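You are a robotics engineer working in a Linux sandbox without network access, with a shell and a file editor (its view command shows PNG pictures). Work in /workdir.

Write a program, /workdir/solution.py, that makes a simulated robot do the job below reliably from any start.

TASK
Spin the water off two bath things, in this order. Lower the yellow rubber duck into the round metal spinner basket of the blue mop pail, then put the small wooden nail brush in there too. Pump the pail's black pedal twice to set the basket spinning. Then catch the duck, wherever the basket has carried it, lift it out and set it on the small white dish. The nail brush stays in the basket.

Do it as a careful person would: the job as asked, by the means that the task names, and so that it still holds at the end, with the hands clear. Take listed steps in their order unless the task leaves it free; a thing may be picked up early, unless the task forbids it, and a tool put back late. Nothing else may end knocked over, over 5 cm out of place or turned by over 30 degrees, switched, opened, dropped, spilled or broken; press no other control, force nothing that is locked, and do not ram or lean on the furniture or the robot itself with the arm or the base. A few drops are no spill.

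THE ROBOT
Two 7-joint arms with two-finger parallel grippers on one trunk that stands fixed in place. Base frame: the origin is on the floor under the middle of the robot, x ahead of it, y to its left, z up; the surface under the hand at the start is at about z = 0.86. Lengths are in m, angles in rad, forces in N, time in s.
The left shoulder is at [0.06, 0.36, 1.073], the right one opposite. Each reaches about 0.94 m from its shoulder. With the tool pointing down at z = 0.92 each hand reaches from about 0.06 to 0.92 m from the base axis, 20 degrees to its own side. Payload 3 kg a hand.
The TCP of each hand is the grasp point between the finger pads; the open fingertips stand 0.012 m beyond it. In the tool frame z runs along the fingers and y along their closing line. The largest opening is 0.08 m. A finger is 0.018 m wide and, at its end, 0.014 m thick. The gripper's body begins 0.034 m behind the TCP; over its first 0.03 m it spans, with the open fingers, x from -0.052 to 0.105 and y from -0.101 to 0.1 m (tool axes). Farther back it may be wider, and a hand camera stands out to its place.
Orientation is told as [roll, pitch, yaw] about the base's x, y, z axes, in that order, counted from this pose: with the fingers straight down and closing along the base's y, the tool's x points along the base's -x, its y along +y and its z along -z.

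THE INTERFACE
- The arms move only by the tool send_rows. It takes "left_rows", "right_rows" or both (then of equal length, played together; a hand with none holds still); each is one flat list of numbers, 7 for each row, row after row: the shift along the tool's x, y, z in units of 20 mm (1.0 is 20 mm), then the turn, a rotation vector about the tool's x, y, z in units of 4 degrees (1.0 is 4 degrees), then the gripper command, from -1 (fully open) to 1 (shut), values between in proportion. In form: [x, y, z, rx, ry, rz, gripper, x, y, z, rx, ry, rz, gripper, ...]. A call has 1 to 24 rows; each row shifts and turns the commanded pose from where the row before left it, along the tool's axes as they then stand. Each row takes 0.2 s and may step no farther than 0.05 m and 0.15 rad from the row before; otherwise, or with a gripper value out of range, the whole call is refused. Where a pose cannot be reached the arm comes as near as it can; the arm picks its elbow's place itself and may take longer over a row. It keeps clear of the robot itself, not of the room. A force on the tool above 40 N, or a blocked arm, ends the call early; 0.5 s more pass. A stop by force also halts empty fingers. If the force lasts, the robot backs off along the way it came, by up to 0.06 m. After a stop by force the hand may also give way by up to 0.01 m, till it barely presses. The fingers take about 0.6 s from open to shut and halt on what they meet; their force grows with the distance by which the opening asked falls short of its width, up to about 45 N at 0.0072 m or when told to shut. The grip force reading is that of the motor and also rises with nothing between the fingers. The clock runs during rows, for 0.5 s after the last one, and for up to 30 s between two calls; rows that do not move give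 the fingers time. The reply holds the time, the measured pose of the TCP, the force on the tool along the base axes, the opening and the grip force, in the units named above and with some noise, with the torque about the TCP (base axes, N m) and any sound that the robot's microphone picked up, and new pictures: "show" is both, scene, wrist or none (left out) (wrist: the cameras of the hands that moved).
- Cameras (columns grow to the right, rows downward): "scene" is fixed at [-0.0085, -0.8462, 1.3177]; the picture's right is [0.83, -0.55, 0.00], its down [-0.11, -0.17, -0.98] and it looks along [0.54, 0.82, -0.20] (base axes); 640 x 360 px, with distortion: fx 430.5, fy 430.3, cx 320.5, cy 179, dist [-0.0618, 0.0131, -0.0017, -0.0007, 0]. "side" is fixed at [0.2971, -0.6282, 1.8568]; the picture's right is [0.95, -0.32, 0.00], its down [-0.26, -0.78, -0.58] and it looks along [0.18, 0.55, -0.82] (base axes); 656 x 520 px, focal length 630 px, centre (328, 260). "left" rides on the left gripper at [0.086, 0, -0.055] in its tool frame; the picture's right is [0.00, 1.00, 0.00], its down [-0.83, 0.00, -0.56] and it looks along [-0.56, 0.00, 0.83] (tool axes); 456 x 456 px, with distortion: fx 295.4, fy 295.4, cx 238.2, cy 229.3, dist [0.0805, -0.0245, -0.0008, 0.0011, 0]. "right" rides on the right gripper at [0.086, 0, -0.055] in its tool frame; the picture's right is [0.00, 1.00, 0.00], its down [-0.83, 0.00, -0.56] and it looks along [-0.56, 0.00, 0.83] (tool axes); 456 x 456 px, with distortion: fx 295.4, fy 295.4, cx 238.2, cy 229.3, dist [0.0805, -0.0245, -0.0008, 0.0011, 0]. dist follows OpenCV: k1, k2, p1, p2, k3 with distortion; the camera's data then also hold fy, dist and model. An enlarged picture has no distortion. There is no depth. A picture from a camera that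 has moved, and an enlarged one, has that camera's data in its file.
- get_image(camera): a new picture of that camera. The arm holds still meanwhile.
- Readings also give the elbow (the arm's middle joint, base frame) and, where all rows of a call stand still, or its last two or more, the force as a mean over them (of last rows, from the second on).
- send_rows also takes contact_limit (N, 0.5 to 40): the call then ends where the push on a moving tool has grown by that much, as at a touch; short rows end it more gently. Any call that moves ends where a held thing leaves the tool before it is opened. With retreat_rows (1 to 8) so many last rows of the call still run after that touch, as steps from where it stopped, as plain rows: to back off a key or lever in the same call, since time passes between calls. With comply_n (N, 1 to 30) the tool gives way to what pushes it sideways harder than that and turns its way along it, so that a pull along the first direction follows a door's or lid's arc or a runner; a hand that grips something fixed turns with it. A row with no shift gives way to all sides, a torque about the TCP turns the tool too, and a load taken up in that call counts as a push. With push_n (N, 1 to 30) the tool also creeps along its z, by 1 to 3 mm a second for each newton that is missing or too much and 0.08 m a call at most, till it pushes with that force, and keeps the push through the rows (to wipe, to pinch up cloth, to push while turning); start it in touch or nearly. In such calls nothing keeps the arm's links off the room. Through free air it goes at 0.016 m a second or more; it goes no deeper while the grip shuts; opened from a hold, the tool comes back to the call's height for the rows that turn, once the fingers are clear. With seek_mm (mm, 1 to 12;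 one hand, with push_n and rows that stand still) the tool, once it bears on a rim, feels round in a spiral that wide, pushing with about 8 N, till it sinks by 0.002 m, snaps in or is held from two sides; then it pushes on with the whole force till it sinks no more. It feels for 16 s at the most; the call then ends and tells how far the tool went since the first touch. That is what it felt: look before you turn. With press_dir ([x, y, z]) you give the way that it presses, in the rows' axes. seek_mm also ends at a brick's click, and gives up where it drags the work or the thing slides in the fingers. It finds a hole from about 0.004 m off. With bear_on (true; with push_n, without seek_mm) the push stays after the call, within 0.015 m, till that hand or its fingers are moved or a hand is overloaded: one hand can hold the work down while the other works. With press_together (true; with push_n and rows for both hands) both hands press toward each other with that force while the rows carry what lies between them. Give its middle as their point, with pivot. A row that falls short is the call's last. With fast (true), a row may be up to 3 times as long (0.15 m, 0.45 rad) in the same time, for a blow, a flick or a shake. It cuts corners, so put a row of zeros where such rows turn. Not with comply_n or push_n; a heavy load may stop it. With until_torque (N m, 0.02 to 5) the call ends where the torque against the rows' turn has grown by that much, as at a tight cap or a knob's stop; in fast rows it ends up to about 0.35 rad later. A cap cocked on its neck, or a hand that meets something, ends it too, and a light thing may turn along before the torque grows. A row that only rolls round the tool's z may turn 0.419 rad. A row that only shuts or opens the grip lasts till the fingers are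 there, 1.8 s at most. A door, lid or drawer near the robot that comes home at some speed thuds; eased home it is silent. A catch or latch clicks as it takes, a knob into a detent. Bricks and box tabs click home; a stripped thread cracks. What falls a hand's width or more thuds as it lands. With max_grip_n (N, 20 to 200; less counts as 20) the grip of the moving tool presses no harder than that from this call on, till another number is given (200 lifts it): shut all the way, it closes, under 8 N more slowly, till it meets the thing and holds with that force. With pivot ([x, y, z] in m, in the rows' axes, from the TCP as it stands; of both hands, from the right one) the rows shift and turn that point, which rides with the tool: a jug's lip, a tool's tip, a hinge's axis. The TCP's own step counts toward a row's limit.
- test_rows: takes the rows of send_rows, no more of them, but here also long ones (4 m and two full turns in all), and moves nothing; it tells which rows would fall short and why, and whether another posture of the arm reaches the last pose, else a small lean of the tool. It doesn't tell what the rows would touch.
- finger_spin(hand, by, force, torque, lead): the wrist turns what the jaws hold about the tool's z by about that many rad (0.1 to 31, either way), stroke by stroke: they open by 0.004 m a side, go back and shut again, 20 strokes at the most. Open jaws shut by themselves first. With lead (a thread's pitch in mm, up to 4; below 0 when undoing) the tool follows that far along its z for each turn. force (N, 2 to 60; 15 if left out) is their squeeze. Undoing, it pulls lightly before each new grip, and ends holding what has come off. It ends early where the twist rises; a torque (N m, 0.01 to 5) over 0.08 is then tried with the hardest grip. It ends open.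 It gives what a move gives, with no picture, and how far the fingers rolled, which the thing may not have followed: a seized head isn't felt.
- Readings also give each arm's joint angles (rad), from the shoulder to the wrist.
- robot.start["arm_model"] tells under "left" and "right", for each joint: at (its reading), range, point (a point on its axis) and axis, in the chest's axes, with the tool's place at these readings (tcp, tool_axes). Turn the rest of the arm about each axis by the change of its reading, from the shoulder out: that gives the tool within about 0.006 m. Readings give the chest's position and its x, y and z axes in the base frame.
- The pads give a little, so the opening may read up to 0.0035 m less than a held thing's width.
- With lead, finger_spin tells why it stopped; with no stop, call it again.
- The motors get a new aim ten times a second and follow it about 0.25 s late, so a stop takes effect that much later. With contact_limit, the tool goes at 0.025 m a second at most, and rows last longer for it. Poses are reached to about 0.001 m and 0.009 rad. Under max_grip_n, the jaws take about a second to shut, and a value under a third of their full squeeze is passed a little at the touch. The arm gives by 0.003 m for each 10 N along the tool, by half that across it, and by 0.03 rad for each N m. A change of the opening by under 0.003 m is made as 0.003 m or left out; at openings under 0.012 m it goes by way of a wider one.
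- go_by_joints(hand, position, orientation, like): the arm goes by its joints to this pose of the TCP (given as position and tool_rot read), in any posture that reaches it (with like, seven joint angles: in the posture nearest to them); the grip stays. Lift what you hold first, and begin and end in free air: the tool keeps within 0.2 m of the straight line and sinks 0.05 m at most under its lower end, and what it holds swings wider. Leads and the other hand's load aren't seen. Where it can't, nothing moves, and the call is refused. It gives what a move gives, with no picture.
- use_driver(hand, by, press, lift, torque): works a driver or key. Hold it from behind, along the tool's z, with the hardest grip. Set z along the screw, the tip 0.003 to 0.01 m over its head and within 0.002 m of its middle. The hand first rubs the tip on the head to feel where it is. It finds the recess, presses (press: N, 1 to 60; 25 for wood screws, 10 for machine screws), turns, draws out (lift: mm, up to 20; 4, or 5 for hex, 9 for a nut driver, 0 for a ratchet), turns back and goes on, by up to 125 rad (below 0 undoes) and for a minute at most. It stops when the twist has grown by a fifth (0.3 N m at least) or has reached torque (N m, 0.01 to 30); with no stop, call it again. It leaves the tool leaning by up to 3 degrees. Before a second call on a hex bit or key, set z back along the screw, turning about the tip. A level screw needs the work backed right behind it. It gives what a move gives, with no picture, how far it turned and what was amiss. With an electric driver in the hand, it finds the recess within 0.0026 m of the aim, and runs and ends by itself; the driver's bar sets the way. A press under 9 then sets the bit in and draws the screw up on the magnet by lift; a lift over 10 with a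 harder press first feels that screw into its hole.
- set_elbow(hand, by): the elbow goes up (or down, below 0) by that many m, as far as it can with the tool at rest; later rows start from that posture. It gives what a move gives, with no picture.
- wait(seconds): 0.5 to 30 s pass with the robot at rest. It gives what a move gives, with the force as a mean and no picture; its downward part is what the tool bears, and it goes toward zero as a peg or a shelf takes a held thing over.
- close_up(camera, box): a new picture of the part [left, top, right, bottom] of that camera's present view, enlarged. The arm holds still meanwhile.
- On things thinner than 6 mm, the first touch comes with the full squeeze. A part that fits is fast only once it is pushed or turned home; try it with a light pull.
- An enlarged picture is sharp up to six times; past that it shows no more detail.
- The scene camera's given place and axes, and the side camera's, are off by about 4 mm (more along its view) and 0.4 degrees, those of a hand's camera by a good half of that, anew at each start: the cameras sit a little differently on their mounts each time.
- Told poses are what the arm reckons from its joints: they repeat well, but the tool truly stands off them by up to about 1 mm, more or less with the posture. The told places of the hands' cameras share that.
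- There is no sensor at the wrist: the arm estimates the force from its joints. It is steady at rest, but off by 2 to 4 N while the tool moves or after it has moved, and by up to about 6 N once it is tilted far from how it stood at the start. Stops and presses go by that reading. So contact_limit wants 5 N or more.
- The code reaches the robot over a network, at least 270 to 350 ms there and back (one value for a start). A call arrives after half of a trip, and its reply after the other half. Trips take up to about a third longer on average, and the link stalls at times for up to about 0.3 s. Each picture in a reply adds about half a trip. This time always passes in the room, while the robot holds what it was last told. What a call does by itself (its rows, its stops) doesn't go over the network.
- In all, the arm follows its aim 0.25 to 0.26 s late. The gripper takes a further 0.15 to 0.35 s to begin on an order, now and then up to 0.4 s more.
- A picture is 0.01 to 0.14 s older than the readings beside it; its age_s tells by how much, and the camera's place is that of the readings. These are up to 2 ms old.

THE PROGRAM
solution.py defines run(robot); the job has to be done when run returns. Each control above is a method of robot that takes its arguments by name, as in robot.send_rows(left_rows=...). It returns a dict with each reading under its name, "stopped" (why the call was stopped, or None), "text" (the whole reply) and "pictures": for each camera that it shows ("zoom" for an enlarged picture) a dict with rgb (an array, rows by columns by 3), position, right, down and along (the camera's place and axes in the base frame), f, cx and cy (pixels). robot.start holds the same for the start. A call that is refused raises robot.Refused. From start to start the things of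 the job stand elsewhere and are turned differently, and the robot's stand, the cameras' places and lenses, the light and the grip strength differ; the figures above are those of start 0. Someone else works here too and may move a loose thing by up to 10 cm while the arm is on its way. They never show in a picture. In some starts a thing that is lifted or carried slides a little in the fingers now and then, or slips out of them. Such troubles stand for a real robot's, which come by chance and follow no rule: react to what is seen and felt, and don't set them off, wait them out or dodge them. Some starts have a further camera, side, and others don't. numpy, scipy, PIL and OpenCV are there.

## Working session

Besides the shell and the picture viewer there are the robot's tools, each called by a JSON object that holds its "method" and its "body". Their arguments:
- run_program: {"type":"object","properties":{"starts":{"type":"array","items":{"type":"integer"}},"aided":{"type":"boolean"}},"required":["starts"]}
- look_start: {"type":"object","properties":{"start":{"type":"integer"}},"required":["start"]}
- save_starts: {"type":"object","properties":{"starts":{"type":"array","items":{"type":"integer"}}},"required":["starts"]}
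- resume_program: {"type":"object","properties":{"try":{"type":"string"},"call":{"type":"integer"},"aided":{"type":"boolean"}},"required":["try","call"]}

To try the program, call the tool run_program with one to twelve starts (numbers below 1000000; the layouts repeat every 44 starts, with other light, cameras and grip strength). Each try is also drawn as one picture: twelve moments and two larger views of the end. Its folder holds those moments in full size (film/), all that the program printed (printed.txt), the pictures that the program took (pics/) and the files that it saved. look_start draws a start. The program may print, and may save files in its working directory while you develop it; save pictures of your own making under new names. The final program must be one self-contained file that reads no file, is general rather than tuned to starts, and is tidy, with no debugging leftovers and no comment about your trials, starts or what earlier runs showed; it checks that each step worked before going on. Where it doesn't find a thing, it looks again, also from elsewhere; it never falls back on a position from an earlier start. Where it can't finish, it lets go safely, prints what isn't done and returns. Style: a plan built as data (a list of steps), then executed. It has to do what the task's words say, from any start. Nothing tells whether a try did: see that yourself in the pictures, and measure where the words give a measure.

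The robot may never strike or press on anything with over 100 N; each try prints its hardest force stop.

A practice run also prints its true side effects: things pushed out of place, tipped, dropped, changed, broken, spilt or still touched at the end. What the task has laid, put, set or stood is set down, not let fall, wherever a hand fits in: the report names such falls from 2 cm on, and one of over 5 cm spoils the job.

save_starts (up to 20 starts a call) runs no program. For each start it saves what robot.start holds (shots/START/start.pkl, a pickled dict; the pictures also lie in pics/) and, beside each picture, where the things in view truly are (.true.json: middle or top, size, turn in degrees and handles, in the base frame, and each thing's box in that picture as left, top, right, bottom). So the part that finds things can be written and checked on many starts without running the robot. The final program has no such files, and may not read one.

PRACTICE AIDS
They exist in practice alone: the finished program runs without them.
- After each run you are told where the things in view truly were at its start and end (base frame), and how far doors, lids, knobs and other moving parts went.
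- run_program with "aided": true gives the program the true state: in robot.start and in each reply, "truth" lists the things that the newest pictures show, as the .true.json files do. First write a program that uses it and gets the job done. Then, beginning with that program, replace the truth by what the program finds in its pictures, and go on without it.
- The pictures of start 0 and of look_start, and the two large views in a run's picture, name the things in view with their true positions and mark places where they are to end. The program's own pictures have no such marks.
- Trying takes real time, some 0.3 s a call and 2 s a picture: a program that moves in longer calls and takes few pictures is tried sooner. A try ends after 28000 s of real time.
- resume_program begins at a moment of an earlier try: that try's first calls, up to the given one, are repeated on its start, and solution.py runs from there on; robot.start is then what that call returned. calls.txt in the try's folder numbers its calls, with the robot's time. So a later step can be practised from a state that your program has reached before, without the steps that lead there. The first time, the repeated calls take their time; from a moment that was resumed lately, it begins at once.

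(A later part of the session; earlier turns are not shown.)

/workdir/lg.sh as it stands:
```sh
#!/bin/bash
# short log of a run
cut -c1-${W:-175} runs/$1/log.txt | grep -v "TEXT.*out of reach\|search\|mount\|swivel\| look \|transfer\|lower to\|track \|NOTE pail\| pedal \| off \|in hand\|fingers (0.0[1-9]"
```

{"method": "run_program", "body": {"starts": [148,112,113,114,115,116,117,118,119,120,121,122]}}

```text
start 148: the program ran to its end; ended at 539 s after 130 calls; force stops 0; side effects: none; picture: runs/044_start148/film.png
truly, at the start (base frame, m): rubber duck middle [0.459, 0.214, 0.898], turned 120.0 degrees; mop spinner basket top [0.43, -0.1, 0.978], turned 1.0 degrees; nail brush middle [0.403, 0.104, 0.877], turned 148.0 degrees; mop pail pedal middle [0.43, -0.317, 0.956], turned to -0.0 degrees (shut 0.0, open 42.0); tablet dish middle [0.477, 0.434, 0.867], turned 74.0 degrees; mop spinner basket middle [0.43, -0.1, 1.001], turned to 1.3 degrees (shut 0.0, open 360.0); toothbrush button middle [0.608, 0.27, 0.945], slid to -0.0 (shut 0.0, open 0.004); toothbrush button middle [0.608, 0.2, 0.945], slid to -0.0 (shut 0.0, open 0.004); electric toothbrush middle [0.625, 0.27, 0.966], turned -90.0 degrees; electric toothbrush middle [0.625, 0.2, 0.966], turned -90.0 degrees; spin mop pail middle [0.43, -0.11, 0.98], turned 0.0 degrees
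truly, at the end (base frame, m): rubber duck middle [0.481, 0.428, 0.902], turned -177.0 degrees; mop spinner basket top [0.43, -0.1, 0.978], turned 47.0 degrees; nail brush middle [0.416, -0.093, 0.996], turned -163.0 degrees; mop pail pedal middle [0.431, -0.317, 0.956], turned to -0.0 degrees (shut 0.0, open 42.0); tablet dish middle [0.477, 0.434, 0.867], turned 74.0 degrees; cleaning tablet middle [0.38, 0.64, 0.863], turned -90.0 degrees; small jug middle [0.448, -0.743, 0.908], turned -150.0 degrees; cleaning tablet middle [0.38, 0.7, 0.863], turned -90.0 degrees; monday lid middle [0.415, -0.812, 0.88], turned to -0.0 degrees (shut 0.0, open 110.0); water jug middle [0.455, 0.87, 0.93], turned 180.0 degrees; tuesday lid middle [0.415, -0.848, 0.88], turned to -0.0 degrees (shut 0.0, open 110.0)
truly, parts that move: mop pail pedal turns from 0 (shut) to 42 (open) degrees: -0 at the start, -0 to 40.7 on the way, -0 at the end; mop spinner basket turns from 0 (shut) to 360 (open) degrees: 1.3 at the start, -0 to 3648.7 on the way, 3647.2 at the end; toothbrush button slides from 0 (shut) to 4 (open) mm: -0 at the start, -0 to -0 on the way, -0 at the end; monday lid turns from 0 (shut) to 110 (open) degrees: -0 at the start, -0 to -0 on the way, -0 at the end; tuesday lid turns from 0 (shut) to 110 (open) degrees: -0 at the start, -0 to -0 on the way, -0 at the end; brush washer switch slides from 0 (shut) to 14 (open) mm: 0 at the start, 0 to 0 on the way, 0 at the end; steriliser start button slides from 0 (shut) to 4 (open) mm: -0 at the start, -0 to -0 on the way, -0 at the end; steriliser lid turns from 0 (shut) to 100 (open) degrees: -0 at the start, -0 to -0 on the way, -0 at the end
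put the brush into the basket: the brush slipped out of the fingers; t
put the brush into the basket: the brush slipped out of the fingers; t
set the duck on the dish: stopped in row 5 (left hand): the held thing

start 112: the program ran to its end; ended at 445 s after 109 calls; force stops 0; side effects: none; picture: runs/044_start112/film.png
truly, at the start (base frame, m): rubber duck middle [0.444, 0.16, 0.898], turned 109.0 degrees; mop spinner basket top [0.48, -0.15, 0.978], turned 1.0 degrees; nail brush middle [0.5, 0.065, 0.877], turned 166.0 degrees; mop pail pedal middle [0.48, -0.367, 0.956], turned to -0.0 degrees (shut 0.0, open 42.0); tablet dish middle [0.431, 0.478, 0.867], turned 3.0 degrees; mop spinner basket middle [0.48, -0.15, 1.001], turned to 1.3 degrees (shut 0.0, open 360.0); toothbrush button middle [0.658, 0.22, 0.945], slid to -0.0 (shut 0.0, open 0.004); toothbrush button middle [0.658, 0.15, 0.945], slid to -0.0 (shut 0.0, open 0.004)
truly, at the end (base frame, m): rubber duck middle [0.432, 0.48, 0.902], turned 16.0 degrees; mop spinner basket top [0.479, -0.151, 0.978], turned -79.0 degrees; nail brush middle [0.448, -0.195, 0.995], turned 77.0 degrees; mop pail pedal middle [0.481, -0.367, 0.956], turned to -0.0 degrees (shut 0.0, open 42.0); tablet dish middle [0.431, 0.478, 0.867], turned 3.0 degrees; cleaning tablet middle [0.43, 0.59, 0.863], turned -90.0 degrees; cleaning tablet middle [0.43, 0.65, 0.863], turned -90.0 degrees; small jug middle [0.498, -0.793, 0.908], turned -150.0 degrees; water jug middle [0.505, 0.82, 0.93], turned 180.0 degrees
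truly, parts that move: mop pail pedal turns from 0 (shut) to 42 (open) degrees: -0 at the start, -0 to 40.4 on the way, -0 at the end; mop spinner basket turns from 0 (shut) to 360 (open) degrees: 1.3 at the start, 0.8 to 1516.7 on the way, 1516.7 at the end; toothbrush button slides from 0 (shut) to 4 (open) mm: -0 at the start, -0 to -0 on the way, -0 at the end; brush washer switch slides from 0 (shut) to 14 (open) mm: 0 at the start, 0 to 0 on the way, 0 at the end; steriliser start button slides from 0 (shut) to 4 (open) mm: -0 at the start, -0 to -0 on the way, -0 at the end; nail polish drawer slides from 0 (shut) to 370 (open) mm: 0 at the start, 0 to 0 on the way, 0 at the end; brush washer disc turns from 0 (shut) to 360 (open) degrees: -0 at the start, -0 to -0 on the way, -0 at the end; charger contact bridge turns from 0 (shut) to 115 (open) degrees: 115 at the start, 115 to 115 on the way, 115 at the end
lower the duck into the basket: the duck slipped out of the fingers; t

start 113: the program ran to its end; ended at 458 s after 108 calls; force stops 0; side effects: none; picture: runs/044_start113/film.png
truly, at the start (base frame, m): rubber duck middle [0.81, -0.407, 0.898], turned -40.0 degrees; mop spinner basket top [0.516, -0.587, 0.978], turned -44.0 degrees; nail brush middle [0.644, -0.317, 0.877], turned 53.0 degrees; mop pail pedal middle [0.363, -0.74, 0.956], turned to -0.0 degrees (shut 0.0, open 42.0); tablet dish middle [0.762, -0.23, 0.867], turned -120.0 degrees; mop spinner basket middle [0.516, -0.587, 1.001], turned to 1.3 degrees (shut 0.0, open 360.0); spin mop pail middle [0.509, -0.594, 0.98], turned -45.0 degrees
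truly, at the end (base frame, m): rubber duck middle [0.763, -0.232, 0.902], turned -91.0 degrees; mop spinner basket top [0.516, -0.587, 0.978], turned -177.0 degrees; nail brush middle [0.482, -0.544, 0.995], turned 159.0 degrees; mop pail pedal middle [0.363, -0.741, 0.956], turned to -0.0 degrees (shut 0.0, open 42.0); tablet dish middle [0.762, -0.23, 0.867], turned -120.0 degrees; mop spinner basket middle [0.516, -0.587, 1.001], turned to 3827.7 degrees (shut 0.0, open 360.0); spin mop pail middle [0.509, -0.594, 0.98], turned -45.0 degrees
truly, parts that move: mop pail pedal turns from 0 (shut) to 42 (open) degrees: -0 at the start, -0 to 41.4 on the way, -0 at the end; mop spinner basket turns from 0 (shut) to 360 (open) degrees: 1.3 at the start, 1.3 to 3827.8 on the way, 3827.7 at the end; brush washer switch slides from 0 (shut) to 14 (open) mm: 0 at the start, 0 to 0 on the way, 0 at the end; toothbrush button slides from 0 (shut) to 4 (open) mm: -0 at the start, -0 to -0 on the way, -0 at the end; mop spinner basket turns from 0 (shut) to 360 (open) degrees: 1.3 at the start, 1.3 to 3827.7 on the way, 3827.7 at the end; steriliser start button slides from 0 (shut) to 4 (open) mm: -0 at the start, -0 to -0 on the way, -0 at the end; charger contact bridge turns from 0 (shut) to 115 (open) degrees: 115 at the start, 115 to 115 on the way, 115 at the end; nail polish drawer slides from 0 (shut) to 370 (open) mm: 0 at the start, 0 to 0 on the way, 0 at the end
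lower the duck into the basket: the duck is no longer where it was; tr
put the brush into the basket: stopped in row 6 (right hand): the held

start 114: the program ran to its end; ended at 661 s after 139 calls; force stops 0; side effects: none; picture: runs/044_start114/film.png
truly, at the start (base frame, m): rubber duck middle [0.753, 0.26, 0.898], turned 44.0 degrees; mop spinner basket top [0.68, -0.05, 0.978], turned 1.0 degrees; nail brush middle [0.59, 0.163, 0.877], turned -59.0 degrees; mop pail pedal middle [0.68, -0.267, 0.956], turned to -0.0 degrees (shut 0.0, open 42.0); tablet dish middle [0.74, 0.509, 0.867], turned 107.0 degrees; mop spinner basket middle [0.68, -0.05, 1.001], turned to 1.3 degrees (shut 0.0, open 360.0)
truly, at the end (base frame, m): rubber duck middle [0.667, 0.009, 1.01], turned 16.0 degrees; mop spinner basket top [0.68, -0.05, 0.978], turned -166.0 degrees; nail brush middle [0.719, -0.112, 0.995], turned 30.0 degrees; mop pail pedal middle [0.681, -0.267, 0.956], turned to -0.0 degrees (shut 0.0, open 42.0); tablet dish middle [0.74, 0.509, 0.867], turned 107.0 degrees; foot file middle [0.23, -1.004, 1.088], turned 180.0 degrees
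truly, parts that move: mop pail pedal turns from 0 (shut) to 42 (open) degrees: -0 at the start, -0 to 40.6 on the way, -0 at the end; mop spinner basket turns from 0 (shut) to 360 (open) degrees: 1.3 at the start, 0.7 to 4154.1 on the way, 4154.1 at the end; toothbrush button slides from 0 (shut) to 4 (open) mm: -0 at the start, -0 to -0 on the way, -0 at the end; brush washer switch slides from 0 (shut) to 14 (open) mm: 0 at the start, 0 to 0 on the way, 0 at the end; steriliser start button slides from 0 (shut) to 4 (open) mm: -0 at the start, -0 to -0 on the way, -0 at the end; steriliser lid turns from 0 (shut) to 100 (open) degrees: -0 at the start, -0 to -0 on the way, -0 at the end; mop spinner basket turns from 0 (shut) to 360 (open) degrees: 1.3 at the start, 0.9 to 1.3 on the way, 0.9 at the end; charger contact bridge turns from 0 (shut) to 115 (open) degrees: 115 at the start, 115 to 115 on the way, 115 at the end
lower the duck into the basket: the duck is no longer where it was; tr
lower the duck into the basket: stopped in row 7 (left hand): the held
lower the duck into the basket: the duck slipped out of the fingers; t
set the duck on the dish: no safe grip on the duck was found; trying a
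set the duck on the dish: no safe grip on the duck was found; trying a
set the duck on the dish: no safe grip on the duck was found; trying a
set the duck on the dish: no safe grip on the duck was found; trying a
set the duck on the dish: no safe grip on the duck was found; trying a
set the duck on the dish: no safe grip on the duck was found; trying a
set the duck on the dish: no safe grip on the duck was found; trying a
set the duck on the dish: no safe grip on the duck was found; trying a
set the duck on the dish: no safe grip on the duck was found; trying a
set the duck on the dish: no safe grip on the duck was found; trying a
set the duck on the dish: no safe grip on the duck was found; trying a
set the duck on the dish: no safe grip on the duck was found; trying a
stopped: too many attempts went wrong
not done: set the duck on the dish
not done: leave the brush in the basket

start 115: the program ran to its end; ended at 593 s after 125 calls; force stops 0; side effects: none; picture: runs/044_start115/film.png
truly, at the start (base frame, m): rubber duck middle [0.526, 0.211, 0.898], turned -19.0 degrees; mop spinner basket top [0.48, -0.15, 0.978], turned 1.0 degrees; nail brush middle [0.417, 0.309, 0.877], turned 124.0 degrees; mop pail pedal middle [0.48, -0.367, 0.956], turned to -0.0 degrees (shut 0.0, open 42.0); tablet dish middle [0.472, 0.453, 0.867], turned 159.0 degrees; mop spinner basket middle [0.48, -0.15, 1.001], turned to 1.3 degrees (shut 0.0, open 360.0); toothbrush button middle [0.658, 0.22, 0.945], slid to -0.0 (shut 0.0, open 0.004); toothbrush button middle [0.658, 0.15, 0.945], slid to -0.0 (shut 0.0, open 0.004); electric toothbrush middle [0.675, 0.22, 0.966], turned -90.0 degrees; electric toothbrush middle [0.675, 0.15, 0.966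], turned -90.0 degrees
truly, at the end (base frame, m): rubber duck middle [0.469, 0.453, 0.902], turned -58.0 degrees; mop spinner basket top [0.48, -0.15, 0.978], turned -41.0 degrees; nail brush middle [0.453, -0.219, 0.995], turned -23.0 degrees; mop pail pedal middle [0.481, -0.367, 0.956], turned to -0.0 degrees (shut 0.0, open 42.0); tablet dish middle [0.472, 0.453, 0.867], turned 159.0 degrees; cleaning tablet middle [0.43, 0.59, 0.863], turned -90.0 degrees; cleaning tablet middle [0.43, 0.65, 0.863], turned -90.0 degrees; small jug middle [0.498, -0.793, 0.908], turned -150.0 degrees; water jug middle [0.505, 0.82, 0.93], turned 180.0 degrees
truly, parts that move: mop pail pedal turns from 0 (shut) to 42 (open) degrees: -0 at the start, -0 to 41 on the way, -0 at the end; mop spinner basket turns from 0 (shut) to 360 (open) degrees: 1.3 at the start, 0.5 to 3921.2 on the way, 3918.7 at the end; toothbrush button slides from 0 (shut) to 4 (open) mm: -0 at the start, -0 to -0 on the way, -0 at the end; brush washer switch slides from 0 (shut) to 14 (open) mm: 0 at the start, 0 to 0 on the way, 0 at the end; steriliser start button slides from 0 (shut) to 4 (open) mm: -0 at the start, -0 to -0 on the way, -0 at the end; nail polish drawer slides from 0 (shut) to 370 (open) mm: 0 at the start, 0 to 0 on the way, 0 at the end; battery drawer slides from 0 (shut) to 370 (open) mm: 0 at the start, 0 to 0 on the way, 0 at the end; brush washer disc turns from 0 (shut) to 360 (open) degrees: -0 at the start, -0 to -0 on the way, -0 at the end
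put the brush into the basket: the brush is no longer where it was; tr
put the brush into the basket: the brush slipped out of the fingers; t
put the brush into the basket: the brush slipped out of the fingers; t

start 116: the program ran to its end; ended at 426 s after 104 calls; force stops 0; side effects: none; picture: runs/044_start116/film.png
truly, at the start (base frame, m): rubber duck middle [0.444, 0.247, 0.898], turned 84.0 degrees; mop spinner basket top [0.53, -0.2, 0.978], turned 1.0 degrees; nail brush middle [0.451, -0.017, 0.877], turned -174.0 degrees; mop pail pedal middle [0.53, -0.417, 0.956], turned to -0.0 degrees (shut 0.0, open 42.0); tablet dish middle [0.542, 0.367, 0.867], turned 173.0 degrees; mop spinner basket middle [0.53, -0.2, 1.001], turned to 1.3 degrees (shut 0.0, open 360.0)
truly, at the end (base frame, m): rubber duck middle [0.541, 0.366, 0.902], turned 164.0 degrees; mop spinner basket top [0.529, -0.201, 0.978], turned 107.0 degrees; nail brush middle [0.513, -0.197, 0.995], turned -142.0 degrees; mop pail pedal middle [0.531, -0.417, 0.956], turned to -0.0 degrees (shut 0.0, open 42.0); tablet dish middle [0.542, 0.367, 0.867], turned 173.0 degrees; water jug middle [0.555, 0.77, 0.93], turned 180.0 degrees
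truly, parts that move: mop pail pedal turns from 0 (shut) to 42 (open) degrees: -0 at the start, -0 to 40.9 on the way, -0 at the end; mop spinner basket turns from 0 (shut) to 360 (open) degrees: 1.3 at the start, 1.2 to 1550.3 on the way, 1550.3 at the end; toothbrush button slides from 0 (shut) to 4 (open) mm: -0 at the start, -0 to -0 on the way, -0 at the end; brush washer switch slides from 0 (shut) to 14 (open) mm: 0 at the start, 0 to 0 on the way, 0 at the end; steriliser start button slides from 0 (shut) to 4 (open) mm: -0 at the start, -0 to -0 on the way, -0 at the end; nail polish drawer slides from 0 (shut) to 370 (open) mm: 0 at the start, 0 to 0 on the way, 0 at the end; battery drawer slides from 0 (shut) to 370 (open) mm: 0 at the start, 0 to 0 on the way, 0 at the end; brush washer disc turns from 0 (shut) to 360 (open) degrees: -0 at the start, -0 to -0 on the way, -0 at the end
put the brush into the basket: the brush is no longer where it was; tr

start 117: the program ran to its end; ended at 356 s after 88 calls; force stops 0; side effects: none; picture: runs/044_start117/film.png
truly, at the start (base frame, m): rubber duck middle [0.443, 0.528, 0.898], turned -3.0 degrees; mop spinner basket top [0.622, 0.41, 0.978], turned 46.0 degrees; nail brush middle [0.213, 0.716, 0.877], turned 21.0 degrees; mop pail pedal middle [0.776, 0.257, 0.956], turned to -0.0 degrees (shut 0.0, open 42.0); tablet dish middle [0.12, 0.839, 0.867], turned 18.0 degrees; mop spinner basket middle [0.622, 0.41, 1.001], turned to 1.3 degrees (shut 0.0, open 360.0)
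truly, at the end (base frame, m): rubber duck middle [0.122, 0.838, 0.902], turned 15.0 degrees; mop spinner basket top [0.622, 0.409, 0.978], turned 60.0 degrees; nail brush middle [0.659, 0.376, 0.995], turned -77.0 degrees; mop pail pedal middle [0.776, 0.257, 0.956], turned to -0.0 degrees (shut 0.0, open 42.0); tablet dish middle [0.12, 0.839, 0.867], turned 18.0 degrees; electric toothbrush middle [0.499, 0.81, 0.966], turned -45.0 degrees; wax disc middle [0.212, -0.75, 0.866], turned -45.0 degrees; electric toothbrush middle [0.548, 0.76, 0.966], turned -45.0 degrees; mop spinner basket middle [0.622, 0.409, 1.001], turned to 3974.4 degrees (shut 0.0, open 360.0); wax disc middle [0.166, -0.795, 0.866], turned -45.0 degrees
truly, parts that move: mop pail pedal turns from 0 (shut) to 42 (open) degrees: -0 at the start, -0 to 40.5 on the way, -0 at the end; mop spinner basket turns from 0 (shut) to 360 (open) degrees: 1.3 at the start, 1 to 650.5 on the way, 650.5 at the end; brush washer switch slides from 0 (shut) to 14 (open) mm: 0 at the start, 0 to 0 on the way, 0 at the end; polish mixer cup turns from 0 (shut) to 360 (open) degrees: -0 at the start, -0 to -0 on the way, -0 at the end; toothbrush button slides from 0 (shut) to 4 (open) mm: -0 at the start, -0 to -0 on the way, -0 at the end; nail polish drawer slides from 0 (shut) to 370 (open) mm: 0 at the start, 0 to 0 on the way, 0 at the end; brush washer disc turns from 0 (shut) to 360 (open) degrees: -0 at the start, -0 to -0 on the way, -0 at the end; battery drawer slides from 0 (shut) to 370 (open) mm: 0 at the start, 0 to 0 on the way, 0 at the end

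start 118: the program ran to its end; ended at 422 s after 104 calls; force stops 0; side effects: none; picture: runs/044_start118/film.png
truly, at the start (base frame, m): rubber duck middle [0.632, 0.266, 0.898], turned 10.0 degrees; mop spinner basket top [0.68, -0.15, 0.978], turned 1.0 degrees; nail brush middle [0.703, 0.161, 0.877], turned -141.0 degrees; mop pail pedal middle [0.68, -0.367, 0.956], turned to -0.0 degrees (shut 0.0, open 42.0); tablet dish middle [0.718, 0.43, 0.867], turned -52.0 degrees; mop spinner basket middle [0.68, -0.15, 1.001], turned to 1.3 degrees (shut 0.0, open 360.0); spin mop pail middle [0.68, -0.16, 0.98], turned 0.0 degrees
truly, at the end (base frame, m): rubber duck middle [0.718, 0.428, 0.902], turned -133.0 degrees; mop spinner basket top [0.679, -0.151, 0.978], turned -162.0 degrees; nail brush middle [0.629, -0.094, 0.995], turned -138.0 degrees; mop pail pedal middle [0.681, -0.367, 0.956], turned to -0.0 degrees (shut 0.0, open 42.0); tablet dish middle [0.718, 0.43, 0.867], turned -52.0 degrees
truly, parts that move: mop pail pedal turns from 0 (shut) to 42 (open) degrees: -0 at the start, -0 to 42 on the way, -0 at the end; mop spinner basket turns from 0 (shut) to 360 (open) degrees: 1.3 at the start, -3.1 to 1495.3 on the way, 1495.3 at the end; toothbrush button slides from 0 (shut) to 4 (open) mm: -0 at the start, -0 to -0 on the way, -0 at the end; brush washer switch slides from 0 (shut) to 14 (open) mm: 0 at the start, 0 to 0 on the way, 0 at the end; steriliser start button slides from 0 (shut) to 4 (open) mm: -0 at the start, -0 to -0 on the way, -0 at the end; nail polish drawer slides from 0 (shut) to 370 (open) mm: 0 at the start, 0 to 0 on the way, 0 at the end; battery drawer slides from 0 (shut)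 to 370 (open) mm: 0 at the start, 0 to 0 on the way, 0 at the end; brush washer disc turns from 0 (shut) to 360 (open) degrees: -0 at the start, -0 to -0 on the way, -0 at the end

start 119: the program ran to its end; ended at 900 s after 236 calls; force stops 0; side effects: none; picture: runs/044_start119/film.png
truly, at the start (base frame, m): rubber duck middle [0.803, 0.165, 0.898], turned -23.0 degrees; mop spinner basket top [0.73, -0.1, 0.978], turned 1.0 degrees; nail brush middle [0.673, 0.138, 0.877], turned 4.0 degrees; mop pail pedal middle [0.73, -0.317, 0.956], turned to -0.0 degrees (shut 0.0, open 42.0); tablet dish middle [0.748, 0.489, 0.867], turned 35.0 degrees; mop spinner basket middle [0.73, -0.1, 1.001], turned to 1.3 degrees (shut 0.0, open 360.0); spin mop pail middle [0.73, -0.11, 0.98], turned 0.0 degrees
truly, at the end (base frame, m): rubber duck middle [0.685, -0.077, 1.016], turned -29.0 degrees; mop spinner basket top [0.73, -0.1, 0.978], turned 1.0 degrees; nail brush middle [0.742, 0.23, 0.877], turned -14.0 degrees; mop pail pedal middle [0.73, -0.317, 0.956], turned to -0.0 degrees (shut 0.0, open 42.0); tablet dish middle [0.748, 0.489, 0.867], turned 35.0 degrees; rings box drawer middle [0.33, -0.997, 1.451], slid to 0.0 (shut 0.0, open 0.125)
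truly, parts that move: mop pail pedal turns from 0 (shut) to 42 (open) degrees: -0 at the start, -0 to -0 on the way, -0 at the end; mop spinner basket turns from 0 (shut) to 360 (open) degrees: 1.3 at the start, 1.3 to 1.3 on the way, 1.3 at the end; rings box drawer slides from 0 (shut) to 125 (open) mm: 0 at the start, 0 to 0 on the way, 0 at the end; brush washer switch slides from 0 (shut) to 14 (open) mm: 0 at the start, 0 to 0 on the way, 0 at the end; toothbrush button slides from 0 (shut) to 4 (open) mm: -0 at the start, -0 to -0 on the way, -0 at the end; steriliser start button slides from 0 (shut) to 4 (open) mm: -0 at the start, -0 to -0 on the way, -0 at the end; charger contact bridge turns from 0 (shut) to 115 (open) degrees: 115 at the start, 115 to 115 on the way, 115 at the end; nail polish drawer slides from 0 (shut) to 370 (open) mm: 0 at the start, 0 to 0 on the way, 0 at the end
put the brush into the basket: the brush is no longer where it was; tr
put the brush into the basket: the brush slipped out of the fingers; t
put the brush into the basket: stopped in row 6 (left hand): the held 
stopped: too many attempts went wrong
not done: put the brush into the basket
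not done: pump the pedal twice and let the basket spin
not done: set the duck on the dish
not done: leave the brush in the basket

start 120: the program ran to its end; ended at 419 s after 98 calls; force stops 0; side effects: none; picture: runs/044_start120/film.png
truly, at the start (base frame, m): rubber duck middle [0.747, 0.111, 0.898], turned 161.0 degrees; mop spinner basket top [0.68, -0.15, 0.978], turned 1.0 degrees; nail brush middle [0.638, 0.08, 0.877], turned 63.0 degrees; mop pail pedal middle [0.68, -0.367, 0.956], turned to -0.0 degrees (shut 0.0, open 42.0); tablet dish middle [0.744, 0.408, 0.867], turned 5.0 degrees; toothbrush button middle [0.858, 0.22, 0.945], slid to -0.0 (shut 0.0, open 0.004); mop spinner basket middle [0.68, -0.15, 1.001], turned to 1.3 degrees (shut 0.0, open 360.0); toothbrush button middle [0.858, 0.15, 0.945], slid to -0.0 (shut 0.0, open 0.004)
truly, at the end (base frame, m): rubber duck middle [0.741, 0.411, 0.902], turned 162.0 degrees; mop spinner basket top [0.679, -0.15, 0.978], turned 115.0 degrees; nail brush middle [0.66, -0.083, 0.995], turned -162.0 degrees; mop pail pedal middle [0.681, -0.367, 0.956], turned to -0.0 degrees (shut 0.0, open 42.0); tablet dish middle [0.744, 0.408, 0.867], turned 5.0 degrees
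truly, parts that move: mop pail pedal turns from 0 (shut) to 42 (open) degrees: -0 at the start, -0 to 42 on the way, -0 at the end; toothbrush button slides from 0 (shut) to 4 (open) mm: -0 at the start, -0 to -0 on the way, -0 at the end; mop spinner basket turns from 0 (shut) to 360 (open) degrees: 1.3 at the start, 0.3 to 1558.7 on the way, 1558.7 at the end; brush washer switch slides from 0 (shut) to 14 (open) mm: 0 at the start, 0 to 0 on the way, 0 at the end; steriliser start button slides from 0 (shut) to 4 (open) mm: -0 at the start, -0 to -0 on the way, -0 at the end; steriliser lid turns from 0 (shut) to 100 (open) degrees: -0 at the start, -0 to -0 on the way, -0 at the end; charger contact bridge turns from 0 (shut) to 115 (open) degrees: 115 at the start, 115 to 115 on the way, 115 at the end; nail polish drawer slides from 0 (shut) to 370 (open) mm: 0 at the start, 0 to 0 on the way, 0 at the end

start 121: the program ran to its end; ended at 912 s after 203 calls; force stops 0; side effects: none; picture: runs/044_start121/film.png
truly, at the start (base frame, m): rubber duck middle [0.578, 0.117, 0.898], turned -180.0 degrees; mop spinner basket top [0.48, -0.15, 0.978], turned 1.0 degrees; nail brush middle [0.412, 0.092, 0.877], turned 100.0 degrees; mop pail pedal middle [0.48, -0.367, 0.956], turned to -0.0 degrees (shut 0.0, open 42.0); tablet dish middle [0.544, 0.277, 0.867], turned 2.0 degrees; mop spinner basket middle [0.48, -0.15, 1.001], turned to 1.3 degrees (shut 0.0, open 360.0); spin mop pail middle [0.48, -0.16, 0.98], turned 0.0 degrees; gel polish middle [0.67, -0.29, 0.895], turned -90.0 degrees
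truly, at the end (base frame, m): rubber duck middle [0.545, 0.276, 0.902], turned -134.0 degrees; mop spinner basket top [0.48, -0.15, 0.978], turned 5.0 degrees; nail brush middle [0.502, -0.086, 0.996], turned -21.0 degrees; mop pail pedal middle [0.48, -0.367, 0.956], turned to -0.0 degrees (shut 0.0, open 42.0); tablet dish middle [0.544, 0.277, 0.867], turned 2.0 degrees; cleaning tablet middle [0.43, 0.59, 0.863], turned -90.0 degrees; small jug middle [0.498, -0.793, 0.908], turned -150.0 degrees
truly, parts that move: mop pail pedal turns from 0 (shut) to 42 (open) degrees: -0 at the start, -0 to 42 on the way, -0 at the end; mop spinner basket turns from 0 (shut) to 360 (open) degrees: 1.3 at the start, 1.2 to 3998.8 on the way, 3965.1 at the end; brush washer switch slides from 0 (shut) to 14 (open) mm: 0 at the start, 0 to 0 on the way, 0 at the end; toothbrush button slides from 0 (shut) to 4 (open) mm: -0 at the start, -0 to -0 on the way, -0 at the end; steriliser start button slides from 0 (shut) to 4 (open) mm: -0 at the start, -0 to -0 on the way, -0 at the end; steriliser lid turns from 0 (shut) to 100 (open) degrees: -0 at the start, -0 to -0 on the way, -0 at the end; charger contact bridge turns from 0 (shut) to 115 (open) degrees: 115 at the start, 115 to 115 on the way, 115 at the end; nail polish drawer slides from 0 (shut) to 370 (open) mm: 0 at the start, 0 to 0 on the way, 0 at the end
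put the brush into the basket: the brush slipped out of the fingers; t
put the brush into the basket: the brush is no longer where it was; tr
set the duck on the dish: the duck slipped out of the fingers; trying 
set the duck on the dish: the hand met something on its way down; tryi
set the duck on the dish: the hand met something on its way down; tryi
set the duck on the dish: the hand met something on its way down; tryi
set the duck on the dish: the hand met something on its way down; tryi
set the duck on the dish: the hand met something on its way down; tryi
set the duck on the dish: the hand met something on its way down; tryi
set the duck on the dish: the hand met something on its way down; tryi

start 122: the program ran to its end; ended at 495 s after 117 calls; force stops 0; side effects: none; picture: runs/044_start122/film.png
truly, at the start (base frame, m): rubber duck middle [0.634, 0.075, 0.898], turned -167.0 degrees; mop spinner basket top [0.68, -0.15, 0.978], turned 1.0 degrees; nail brush middle [0.702, 0.177, 0.877], turned 144.0 degrees; mop pail pedal middle [0.68, -0.367, 0.956], turned to -0.0 degrees (shut 0.0, open 42.0); tablet dish middle [0.703, 0.49, 0.867], turned -171.0 degrees; mop spinner basket middle [0.68, -0.15, 1.001], turned to 1.3 degrees (shut 0.0, open 360.0)
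truly, at the end (base frame, m): rubber duck middle [0.699, 0.49, 0.902], turned -142.0 degrees; mop spinner basket top [0.68, -0.15, 0.978], turned 79.0 degrees; nail brush middle [0.663, -0.102, 0.995], turned 101.0 degrees; mop pail pedal middle [0.681, -0.367, 0.956], turned to -0.0 degrees (shut 0.0, open 42.0); tablet dish middle [0.703, 0.49, 0.867], turned -171.0 degrees
truly, parts that move: mop pail pedal turns from 0 (shut) to 42 (open) degrees: -0 at the start, -0 to 41.5 on the way, -0 at the end; mop spinner basket turns from 0 (shut) to 360 (open) degrees: 1.3 at the start, 1.3 to 4038.8 on the way, 4038.8 at the end; toothbrush button slides from 0 (shut) to 4 (open) mm: -0 at the start, -0 to -0 on the way, -0 at the end; brush washer switch slides from 0 (shut) to 14 (open) mm: 0 at the start, 0 to 0 on the way, 0 at the end; steriliser start button slides from 0 (shut) to 4 (open) mm: -0 at the start, -0 to -0 on the way, -0 at the end; ultrasonic start button slides from 0 (shut) to 4 (open) mm: -0 at the start, -0 to -0 on the way, -0 at the end; steriliser lid turns from 0 (shut) to 100 (open) degrees: -0 at the start, -0 to -0 on the way, -0 at the end; mop spinner basket turns from 0 (shut) to 360 (open) degrees: 1.3 at the start, 1.3 to 2.6 on the way, 2.1 at the end
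put the brush into the basket: the brush slipped out of the fingers; t
put the brush into the basket: the brush is no longer where it was; tr
```

```bash
cd /workdir; W=170 ./lg.sh 044_start114 | grep -v "NOTE \(dish\|pedal\)" | head -75
```

```text
  45.7 #10 NOTE brush (0.592 0.162 0.877) yaw -59 up 1.00 score 0.69 edge -1 0.147
done: find the things
  80.8 #16 NOTE duck (0.754 0.261 0.860) yaw 43 up 1.00 score 0.65 edge -1 0.147
  80.8 #16 MOVE ('duck', 'pail') left c0.9 (0.766 0.271 0.917) head -137 lean 0.15 span 0.61 tw -1.4 op 0.071 aside None held [-0.024 -0.     0.054] 7.6s
lower the duck into the basket: the duck is no longer where it was; trying again
 117.5 #22 NOTE duck (0.668 0.277 0.860) yaw 47 up 1.00 score 0.63 edge -1 0.142
 117.5 #22 MOVE ('duck', 'pail') left c0.1 (0.679 0.289 0.917) head -133 lean 0.00 span 0.54 tw -1.4 op 0.071 aside None held [-0.016  0.     0.057] 0.8s
 147.7 #28  fingers (0.0,) 0.0422 16.9
 150.2 #29   STOP stopped in row 7 (left hand): the held thing left the tool; the commanded pose is now the measured one
lower the duck into the basket: stopped in row 7 (left hand): the held thing left the tool; the commanded pose is now the measured one; trying again
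 163.4 #33 NOTE duck (0.683 0.295 0.860) yaw 47 up 1.00 score 0.64 edge -1 0.142
 163.4 #33 MOVE ('duck', 'pail') left c0.1 (0.694 0.306 0.917) head -133 lean 0.00 span 0.55 tw -1.5 op 0.071 aside None held [-0.016  0.     0.057] 0.7s
 187.7 #38  fingers (0.0,) 0.0422 16.1
 189.7 #39  setting left c0.8 (0.647 -0.059 1.036) head -165 lean 0.00 span 0.66 tw -1.5 op 0.058 aside None thing [-0.048 -0.013  0.118]
 189.7 #39  haul 9:d0.17,r0.27,z0.96 25:d0.12,r0.02,z1.19 0.1s
 196.4 #41   STOP stopped in row 13 (left hand): the held thing left the tool; the commanded pose is now the measured one
 196.4 #41   TEXT heard: thud
lower the duck into the basket: the duck slipped out of the fingers; trying again
 258.5 #54 NOTE duck (0.767 0.299 0.904) yaw 167 up -0.46 score 0.63 edge -1 0.142
 258.5 #54 MOVE ('duck', 'pail') left c2.1 (0.784 0.314 0.915) head -13 lean 0.30 span 0.58 tw 0.5 op 0.071 aside None held [ 0.017 -0.019  0.007] 1.7s
 284.7 #59  fingers (0.0,) 0.0407 16.0
 286.7 #60  setting left c23.0 (0.714 -0.100 1.043) head -45 lean 0.45 span 0.64 tw 0.5 op 0.055 aside None thing [ 0.012 -0.052  0.168]
 286.7 #60  haul 22:d0.15,r0.25,z0.96 39:d0.17,r0.04,z1.19 0.1s
 302.2 #63  setting left c23.0 (0.714 -0.100 1.043) head -45 lean 0.45 span 0.64 tw 0.5 op 0.053 aside None thing [ 0.012 -0.05   0.168]
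 302.2 #63  haul 5:d0.17,r0.04,z1.19 0.0s
 328.1 #72 NOTE duck (0.700 -0.100 1.022) yaw 134 up -0.46 score 0.31 edge -1 0.141
done: lower the duck into the basket
 339.2 #74 NOTE brush (0.591 0.163 0.877) yaw -58 up 1.00 score 0.73 edge -1 0.141
 339.2 #74 MOVE ('brush', 'pail') left c0.4 (0.578 0.184 0.893) head -58 lean 0.30 span 0.42 tw -0.4 op 0.058 aside None held [-0.019  0.     0.023] 0.7s
 361.8 #79  fingers (0.0,) 0.0353 27.5
 363.9 #80  setting left c1.5 (0.657 -0.037 1.034) head 150 lean 0.00 span 0.65 tw -2.3 op 0.051 aside None thing [-0.037  0.021  0.151]
 363.9 #80  haul 4:d0.14,r0.27,z0.94 39:d0.13,r0.02,z1.19 0.1s
 375.6 #83  setting left c1.3 (0.657 -0.037 1.034) head 150 lean 0.00 span 0.65 tw -2.3 op 0.051 aside None thing [-0.037  0.021  0.15 ]
 375.6 #83  haul 5:d0.13,r0.02,z1.19 0.0s
 387.9 #87   STOP stopped in row 2 (left hand): the force on the tool changed by as much as was asked; the commanded pose now li
 404.9 #92 NOTE brush (0.640 -0.026 0.995) yaw 153 up 1.00 score 0.49 edge -1 0.142
done: put the brush into the basket
 404.9 #92 NOTE duck (0.700 -0.100 1.022) yaw 135 up -0.46 score 0.33 edge -1 0.142
 404.9 #92 NOTE brush (0.640 -0.026 0.995) yaw 153 up 1.00 score 0.49 edge -1 0.142
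 432.1 #96 PRESS right c1.2 (0.679 -0.303 0.982) head 90 lean 0.30 span 0.54 tw 1.0 op 0.000
 475.2 #111 NOTE duck (0.662 0.043 1.022) yaw 7 up -0.46 score 0.34 edge -1 0.142
 475.2 #111 NOTE brush (0.718 -0.112 0.995) yaw -148 up 1.00 score 0.35 edge -1 0.142
 475.2 #111 NOTE duck (0.662 0.043 1.022) yaw 7 up -0.46 score 0.37 edge -1 0.142
set the duck on the dish: no safe grip on the duck was found; trying again
 492.2 #113 NOTE duck (0.662 0.042 1.022) yaw 9 up -0.46 score 0.36 edge -1 0.142
set the duck on the dish: no safe grip on the duck was found; trying again
 504.4 #115 NOTE duck (0.660 0.044 1.022) yaw 8 up -0.46 score 0.38 edge -1 0.141
set the duck on the dish: no safe grip on the duck was found; trying again
 522.2 #118 NOTE duck (0.664 0.043 1.022) yaw 7 up -0.46 score 0.37 edge -1 0.142
set the duck on the dish: no safe grip on the duck was found; trying again
 534.8 #120 NOTE duck (0.661 0.043 1.022) yaw 8 up -0.46 score 0.35 edge -1 0.141
set the duck on the dish: no safe grip on the duck was found; trying again
 554.8 #123 NOTE duck (0.665 0.042 1.022) yaw 6 up -0.46 score 0.34 edge -1 0.142
set the duck on the dish: no safe grip on the duck was found; trying again
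 568.2 #125 NOTE duck (0.661 0.044 1.022) yaw 8 up -0.46 score 0.37 edge -1 0.141
set the duck on the dish: no safe grip on the duck was found; trying again
 586.7 #128 NOTE duck (0.664 0.042 1.022) yaw 6 up -0.46 score 0.33 edge -1 0.142
set the duck on the dish: no safe grip on the duck was found; trying again
 600.4 #130 NOTE duck (0.661 0.044 1.022) yaw 8 up -0.46 score 0.36 edge -1 0.141
set the duck on the dish: no safe grip on the duck was found; trying again
 619.3 #133 NOTE duck (0.664 0.042 1.022) yaw 6 up -0.46 score 0.34 edge -1 0.142
set the duck on the dish: no safe grip on the duck was found; trying again
 632.8 #135 NOTE duck (0.661 0.044 1.022) yaw 8 up -0.46 score 0.35 edge -1 0.141
set the duck on the dish: no safe grip on the duck was found; trying again
 651.4 #138 NOTE duck (0.665 0.042 1.022) yaw 6 up -0.46 score 0.34 edge -1 0.142
set the duck on the dish: no safe grip on the duck was found; trying again
stopped: too many attempts went wrong
not done: set the duck on the dish
not done: leave the brush in the basket
 660.9 #139 END cpu 132 spin None
```

```bash
cd /workdir && W=150 ./lg.sh 044_start119 | grep -v "NOTE \(dish\|pedal\)\|haul\|fingers" | sed -n 8,90p
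```

```text
 150.3 #34 MOVE ('duck', 'pail') left c0.3 (0.754 0.227 0.917) head 165 lean 0.15 span 0.59 tw -2.4 op 0.071 aside None held [-0.024 -0.     0.054] 0.
 185.3 #41  setting left c1.5 (0.699 -0.085 1.036) head 150 lean 0.15 span 0.68 tw -2.3 op 0.058 aside None thing [-0.043  0.025  0.119]
 199.2 #44  setting left c1.5 (0.699 -0.085 1.036) head 150 lean 0.15 span 0.68 tw -2.3 op 0.058 aside None thing [-0.043  0.025  0.118]
 211.7 #48   STOP stopped in row 2 (left hand): the force on the tool changed by as much as was asked; the commanded pose now li
 226.8 #54 NOTE duck (0.684 -0.082 0.978) yaw -19 up 1.00 score 0.25 edge 0 0.140
done: lower the duck into the basket
 237.4 #56 NOTE brush (0.675 0.137 0.877) yaw -176 up 1.00 score 0.79 edge 0 0.140
 237.4 #56 MOVE ('brush', 'pail') right c0.4 (0.650 0.135 0.893) head 4 lean 0.30 span 0.64 tw -1.6 op 0.058 aside None held [-0.019  0.     0.023] 3.
put the brush into the basket: the brush is no longer where it was; trying again
 279.6 #65 NOTE brush (0.724 0.188 0.877) yaw -175 up 1.00 score 0.65 edge 0 0.140
 279.6 #65 MOVE ('brush', 'pail') left c0.1 (0.737 0.189 0.893) head 5 lean 0.00 span 0.61 tw 1.1 op 0.058 aside left held [0.013 0.    0.016] 20.2s
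 333.7 #72  setting left c0.1 (0.752 0.197 0.893) head -15 lean 0.00 span 0.62 tw 0.8 op 0.051 aside left thing [0.01  0.301 0.017]
 336.1 #73  setting left c0.1 (0.751 0.197 0.893) head -15 lean 0.00 span 0.62 tw 0.8 op 0.051 aside left thing [0.01  0.301 0.017]
 337.9 #74   STOP stopped in row 3 (left hand): the held thing left the tool; the commanded pose is now the measured one
 351.2 #78 NOTE brush (0.752 0.206 0.877) yaw -179 up 1.00 score 0.77 edge 0 0.140
 351.2 #78 MOVE ('brush', 'pail') left c0.1 (0.777 0.206 0.893) head 1 lean 0.00 span 0.65 tw 1.0 op 0.058 aside left held [0.025 0.    0.016] 16.0s
 397.6 #85  setting left c0.1 (0.766 0.200 0.893) head -0 lean 0.00 span 0.64 tw 1.0 op 0.051 aside left thing [0.01  0.301 0.017]
 399.5 #86  setting left c0.1 (0.765 0.200 0.893) head -0 lean 0.00 span 0.64 tw 1.0 op 0.051 aside left thing [0.01  0.301 0.017]
 422.4 #95 NOTE brush (0.740 0.200 0.877) yaw -1 up 1.00 score 0.84 edge 0 0.140
 422.4 #95 MOVE ('brush', 'pail') left c0.6 (0.715 0.200 0.893) head 14 lean 0.15 span 0.56 tw 1.4 op 0.064 aside None held [-0.022 -0.003  0.02 ] 1.6
 449.1 #101   STOP stopped in row 6 (left hand): the held thing left the tool; the commanded pose is now the measured one
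put the brush into the basket: stopped in row 6 (left hand): the held thing left the tool; the commanded pose is now the measured one; trying again
 463.7 #105 NOTE brush (0.741 0.210 0.877) yaw -167 up 1.00 score 0.80 edge 0 0.140
 463.7 #105 MOVE ('brush', 'pail') left c0.6 (0.716 0.204 0.893) head 28 lean 0.15 span 0.57 tw 1.6 op 0.064 aside None held [-0.022 -0.003  0.02 ] 1.
 496.5 #112  setting left c0.3 (0.715 0.236 0.893) head -15 lean 0.15 span 0.55 tw 0.7 op 0.051 aside left thing [0.01  0.331 0.017]
 499.7 #113  setting left c0.2 (0.715 0.236 0.893) head -15 lean 0.15 span 0.55 tw 0.7 op 0.051 aside left thing [0.01  0.331 0.017]
 523.4 #122 NOTE brush (0.740 0.231 0.877) yaw -14 up 1.00 score 0.86 edge 0 0.140
 523.4 #122 MOVE ('brush', 'pail') left c0.6 (0.716 0.237 0.893) head 1 lean 0.15 span 0.55 tw 1.0 op 0.064 aside None held [-0.022 -0.003  0.02 ] 1.5
 549.9 #128  setting left c0.3 (0.715 0.237 0.893) head -15 lean 0.15 span 0.55 tw 0.7 op 0.051 aside left thing [0.01  0.331 0.018]
 552.2 #129  setting left c0.2 (0.714 0.237 0.893) head -15 lean 0.15 span 0.55 tw 0.7 op 0.051 aside left thing [0.01  0.331 0.018]
 575.0 #138 NOTE brush (0.744 0.230 0.877) yaw -13 up 1.00 score 0.74 edge 0 0.140
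 575.0 #138 MOVE ('brush', 'pail') left c0.6 (0.720 0.235 0.893) head 2 lean 0.15 span 0.55 tw 1.0 op 0.064 aside None held [-0.022 -0.003  0.02 ] 1.5
 606.9 #145  setting left c0.3 (0.715 0.237 0.893) head -15 lean 0.15 span 0.55 tw 0.7 op 0.051 aside left thing [0.01  0.331 0.018]
 609.2 #146  setting left c0.2 (0.715 0.236 0.893) head -15 lean 0.15 span 0.55 tw 0.7 op 0.051 aside left thing [0.01  0.331 0.018]
 616.6 #150   STOP stopped in row 2 (left hand): the force on the tool changed by as much as was asked; the commanded pose now li
 633.2 #155 NOTE brush (0.741 0.230 0.877) yaw -14 up 1.00 score 0.88 edge 0 0.140
 633.2 #155 MOVE ('brush', 'pail') left c0.6 (0.716 0.236 0.893) head 1 lean 0.15 span 0.55 tw 1.0 op 0.064 aside None held [-0.022 -0.003  0.02 ] 1.5
 660.2 #161  setting left c0.3 (0.715 0.237 0.893) head -15 lean 0.15 span 0.55 tw 0.7 op 0.051 aside left thing [0.01  0.331 0.018]
 662.5 #162  setting left c0.2 (0.714 0.237 0.893) head -15 lean 0.15 span 0.55 tw 0.7 op 0.051 aside left thing [0.01  0.331 0.018]
 684.7 #171 NOTE brush (0.742 0.230 0.877) yaw -13 up 1.00 score 0.71 edge 0 0.140
 684.7 #171 MOVE ('brush', 'pail') left c0.6 (0.718 0.236 0.893) head 2 lean 0.15 span 0.55 tw 1.0 op 0.064 aside None held [-0.022 -0.003  0.02 ] 1.6
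 716.8 #178  setting left c0.3 (0.715 0.236 0.893) head -15 lean 0.15 span 0.55 tw 0.7 op 0.051 aside left thing [0.01  0.331 0.018]
 719.2 #179  setting left c0.2 (0.715 0.236 0.893) head -15 lean 0.15 span 0.55 tw 0.7 op 0.051 aside left thing [0.01  0.331 0.018]
 743.2 #188 NOTE brush (0.741 0.230 0.877) yaw -14 up 1.00 score 0.89 edge 0 0.140
 743.2 #188 MOVE ('brush', 'pail') left c0.6 (0.717 0.236 0.893) head 1 lean 0.15 span 0.55 tw 1.0 op 0.064 aside None held [-0.022 -0.003  0.02 ] 1.5
 770.0 #194  setting left c0.3 (0.715 0.236 0.893) head -15 lean 0.15 span 0.55 tw 0.7 op 0.051 aside left thing [0.01  0.331 0.018]
 772.3 #195  setting left c0.2 (0.715 0.237 0.893) head -15 lean 0.15 span 0.55 tw 0.7 op 0.051 aside left thing [0.01  0.331 0.018]
 794.9 #204 NOTE brush (0.744 0.230 0.877) yaw -14 up 1.00 score 0.75 edge 0 0.140
 794.9 #204 MOVE ('brush', 'pail') left c0.6 (0.720 0.236 0.893) head 1 lean 0.15 span 0.55 tw 1.0 op 0.064 aside None held [-0.022 -0.003  0.02 ] 1.5
 826.9 #211  setting left c0.3 (0.715 0.237 0.893) head -15 lean 0.15 span 0.55 tw 0.7 op 0.051 aside left thing [0.01  0.331 0.018]
 829.3 #212  setting left c0.2 (0.715 0.237 0.893) head -15 lean 0.15 span 0.55 tw 0.7 op 0.051 aside left thing [0.01  0.331 0.018]
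 852.8 #221 NOTE brush (0.741 0.229 0.877) yaw -14 up 1.00 score 0.87 edge 0 0.140
 852.8 #221 MOVE ('brush', 'pail') left c0.6 (0.717 0.236 0.893) head 1 lean 0.15 span 0.55 tw 1.0 op 0.064 aside None held [-0.022 -0.003  0.02 ] 1.6
 879.7 #227  setting left c0.3 (0.715 0.236 0.893) head -15 lean 0.15 span 0.55 tw 0.7 op 0.051 aside left thing [0.01  0.331 0.018]
 882.1 #228  setting left c0.2 (0.715 0.237 0.893) head -15 lean 0.15 span 0.55 tw 0.7 op 0.051 aside left thing [0.01  0.331 0.018]
 889.5 #232   STOP stopped in row 2 (left hand): the force on the tool changed by as much as was asked; the commanded pose now li
stopped: too many attempts went wrong
not done: put the brush into the basket
not done: set the duck on the dish
not done: leave the brush in the basket
 900.2 #236 END cpu 145 spin None
```

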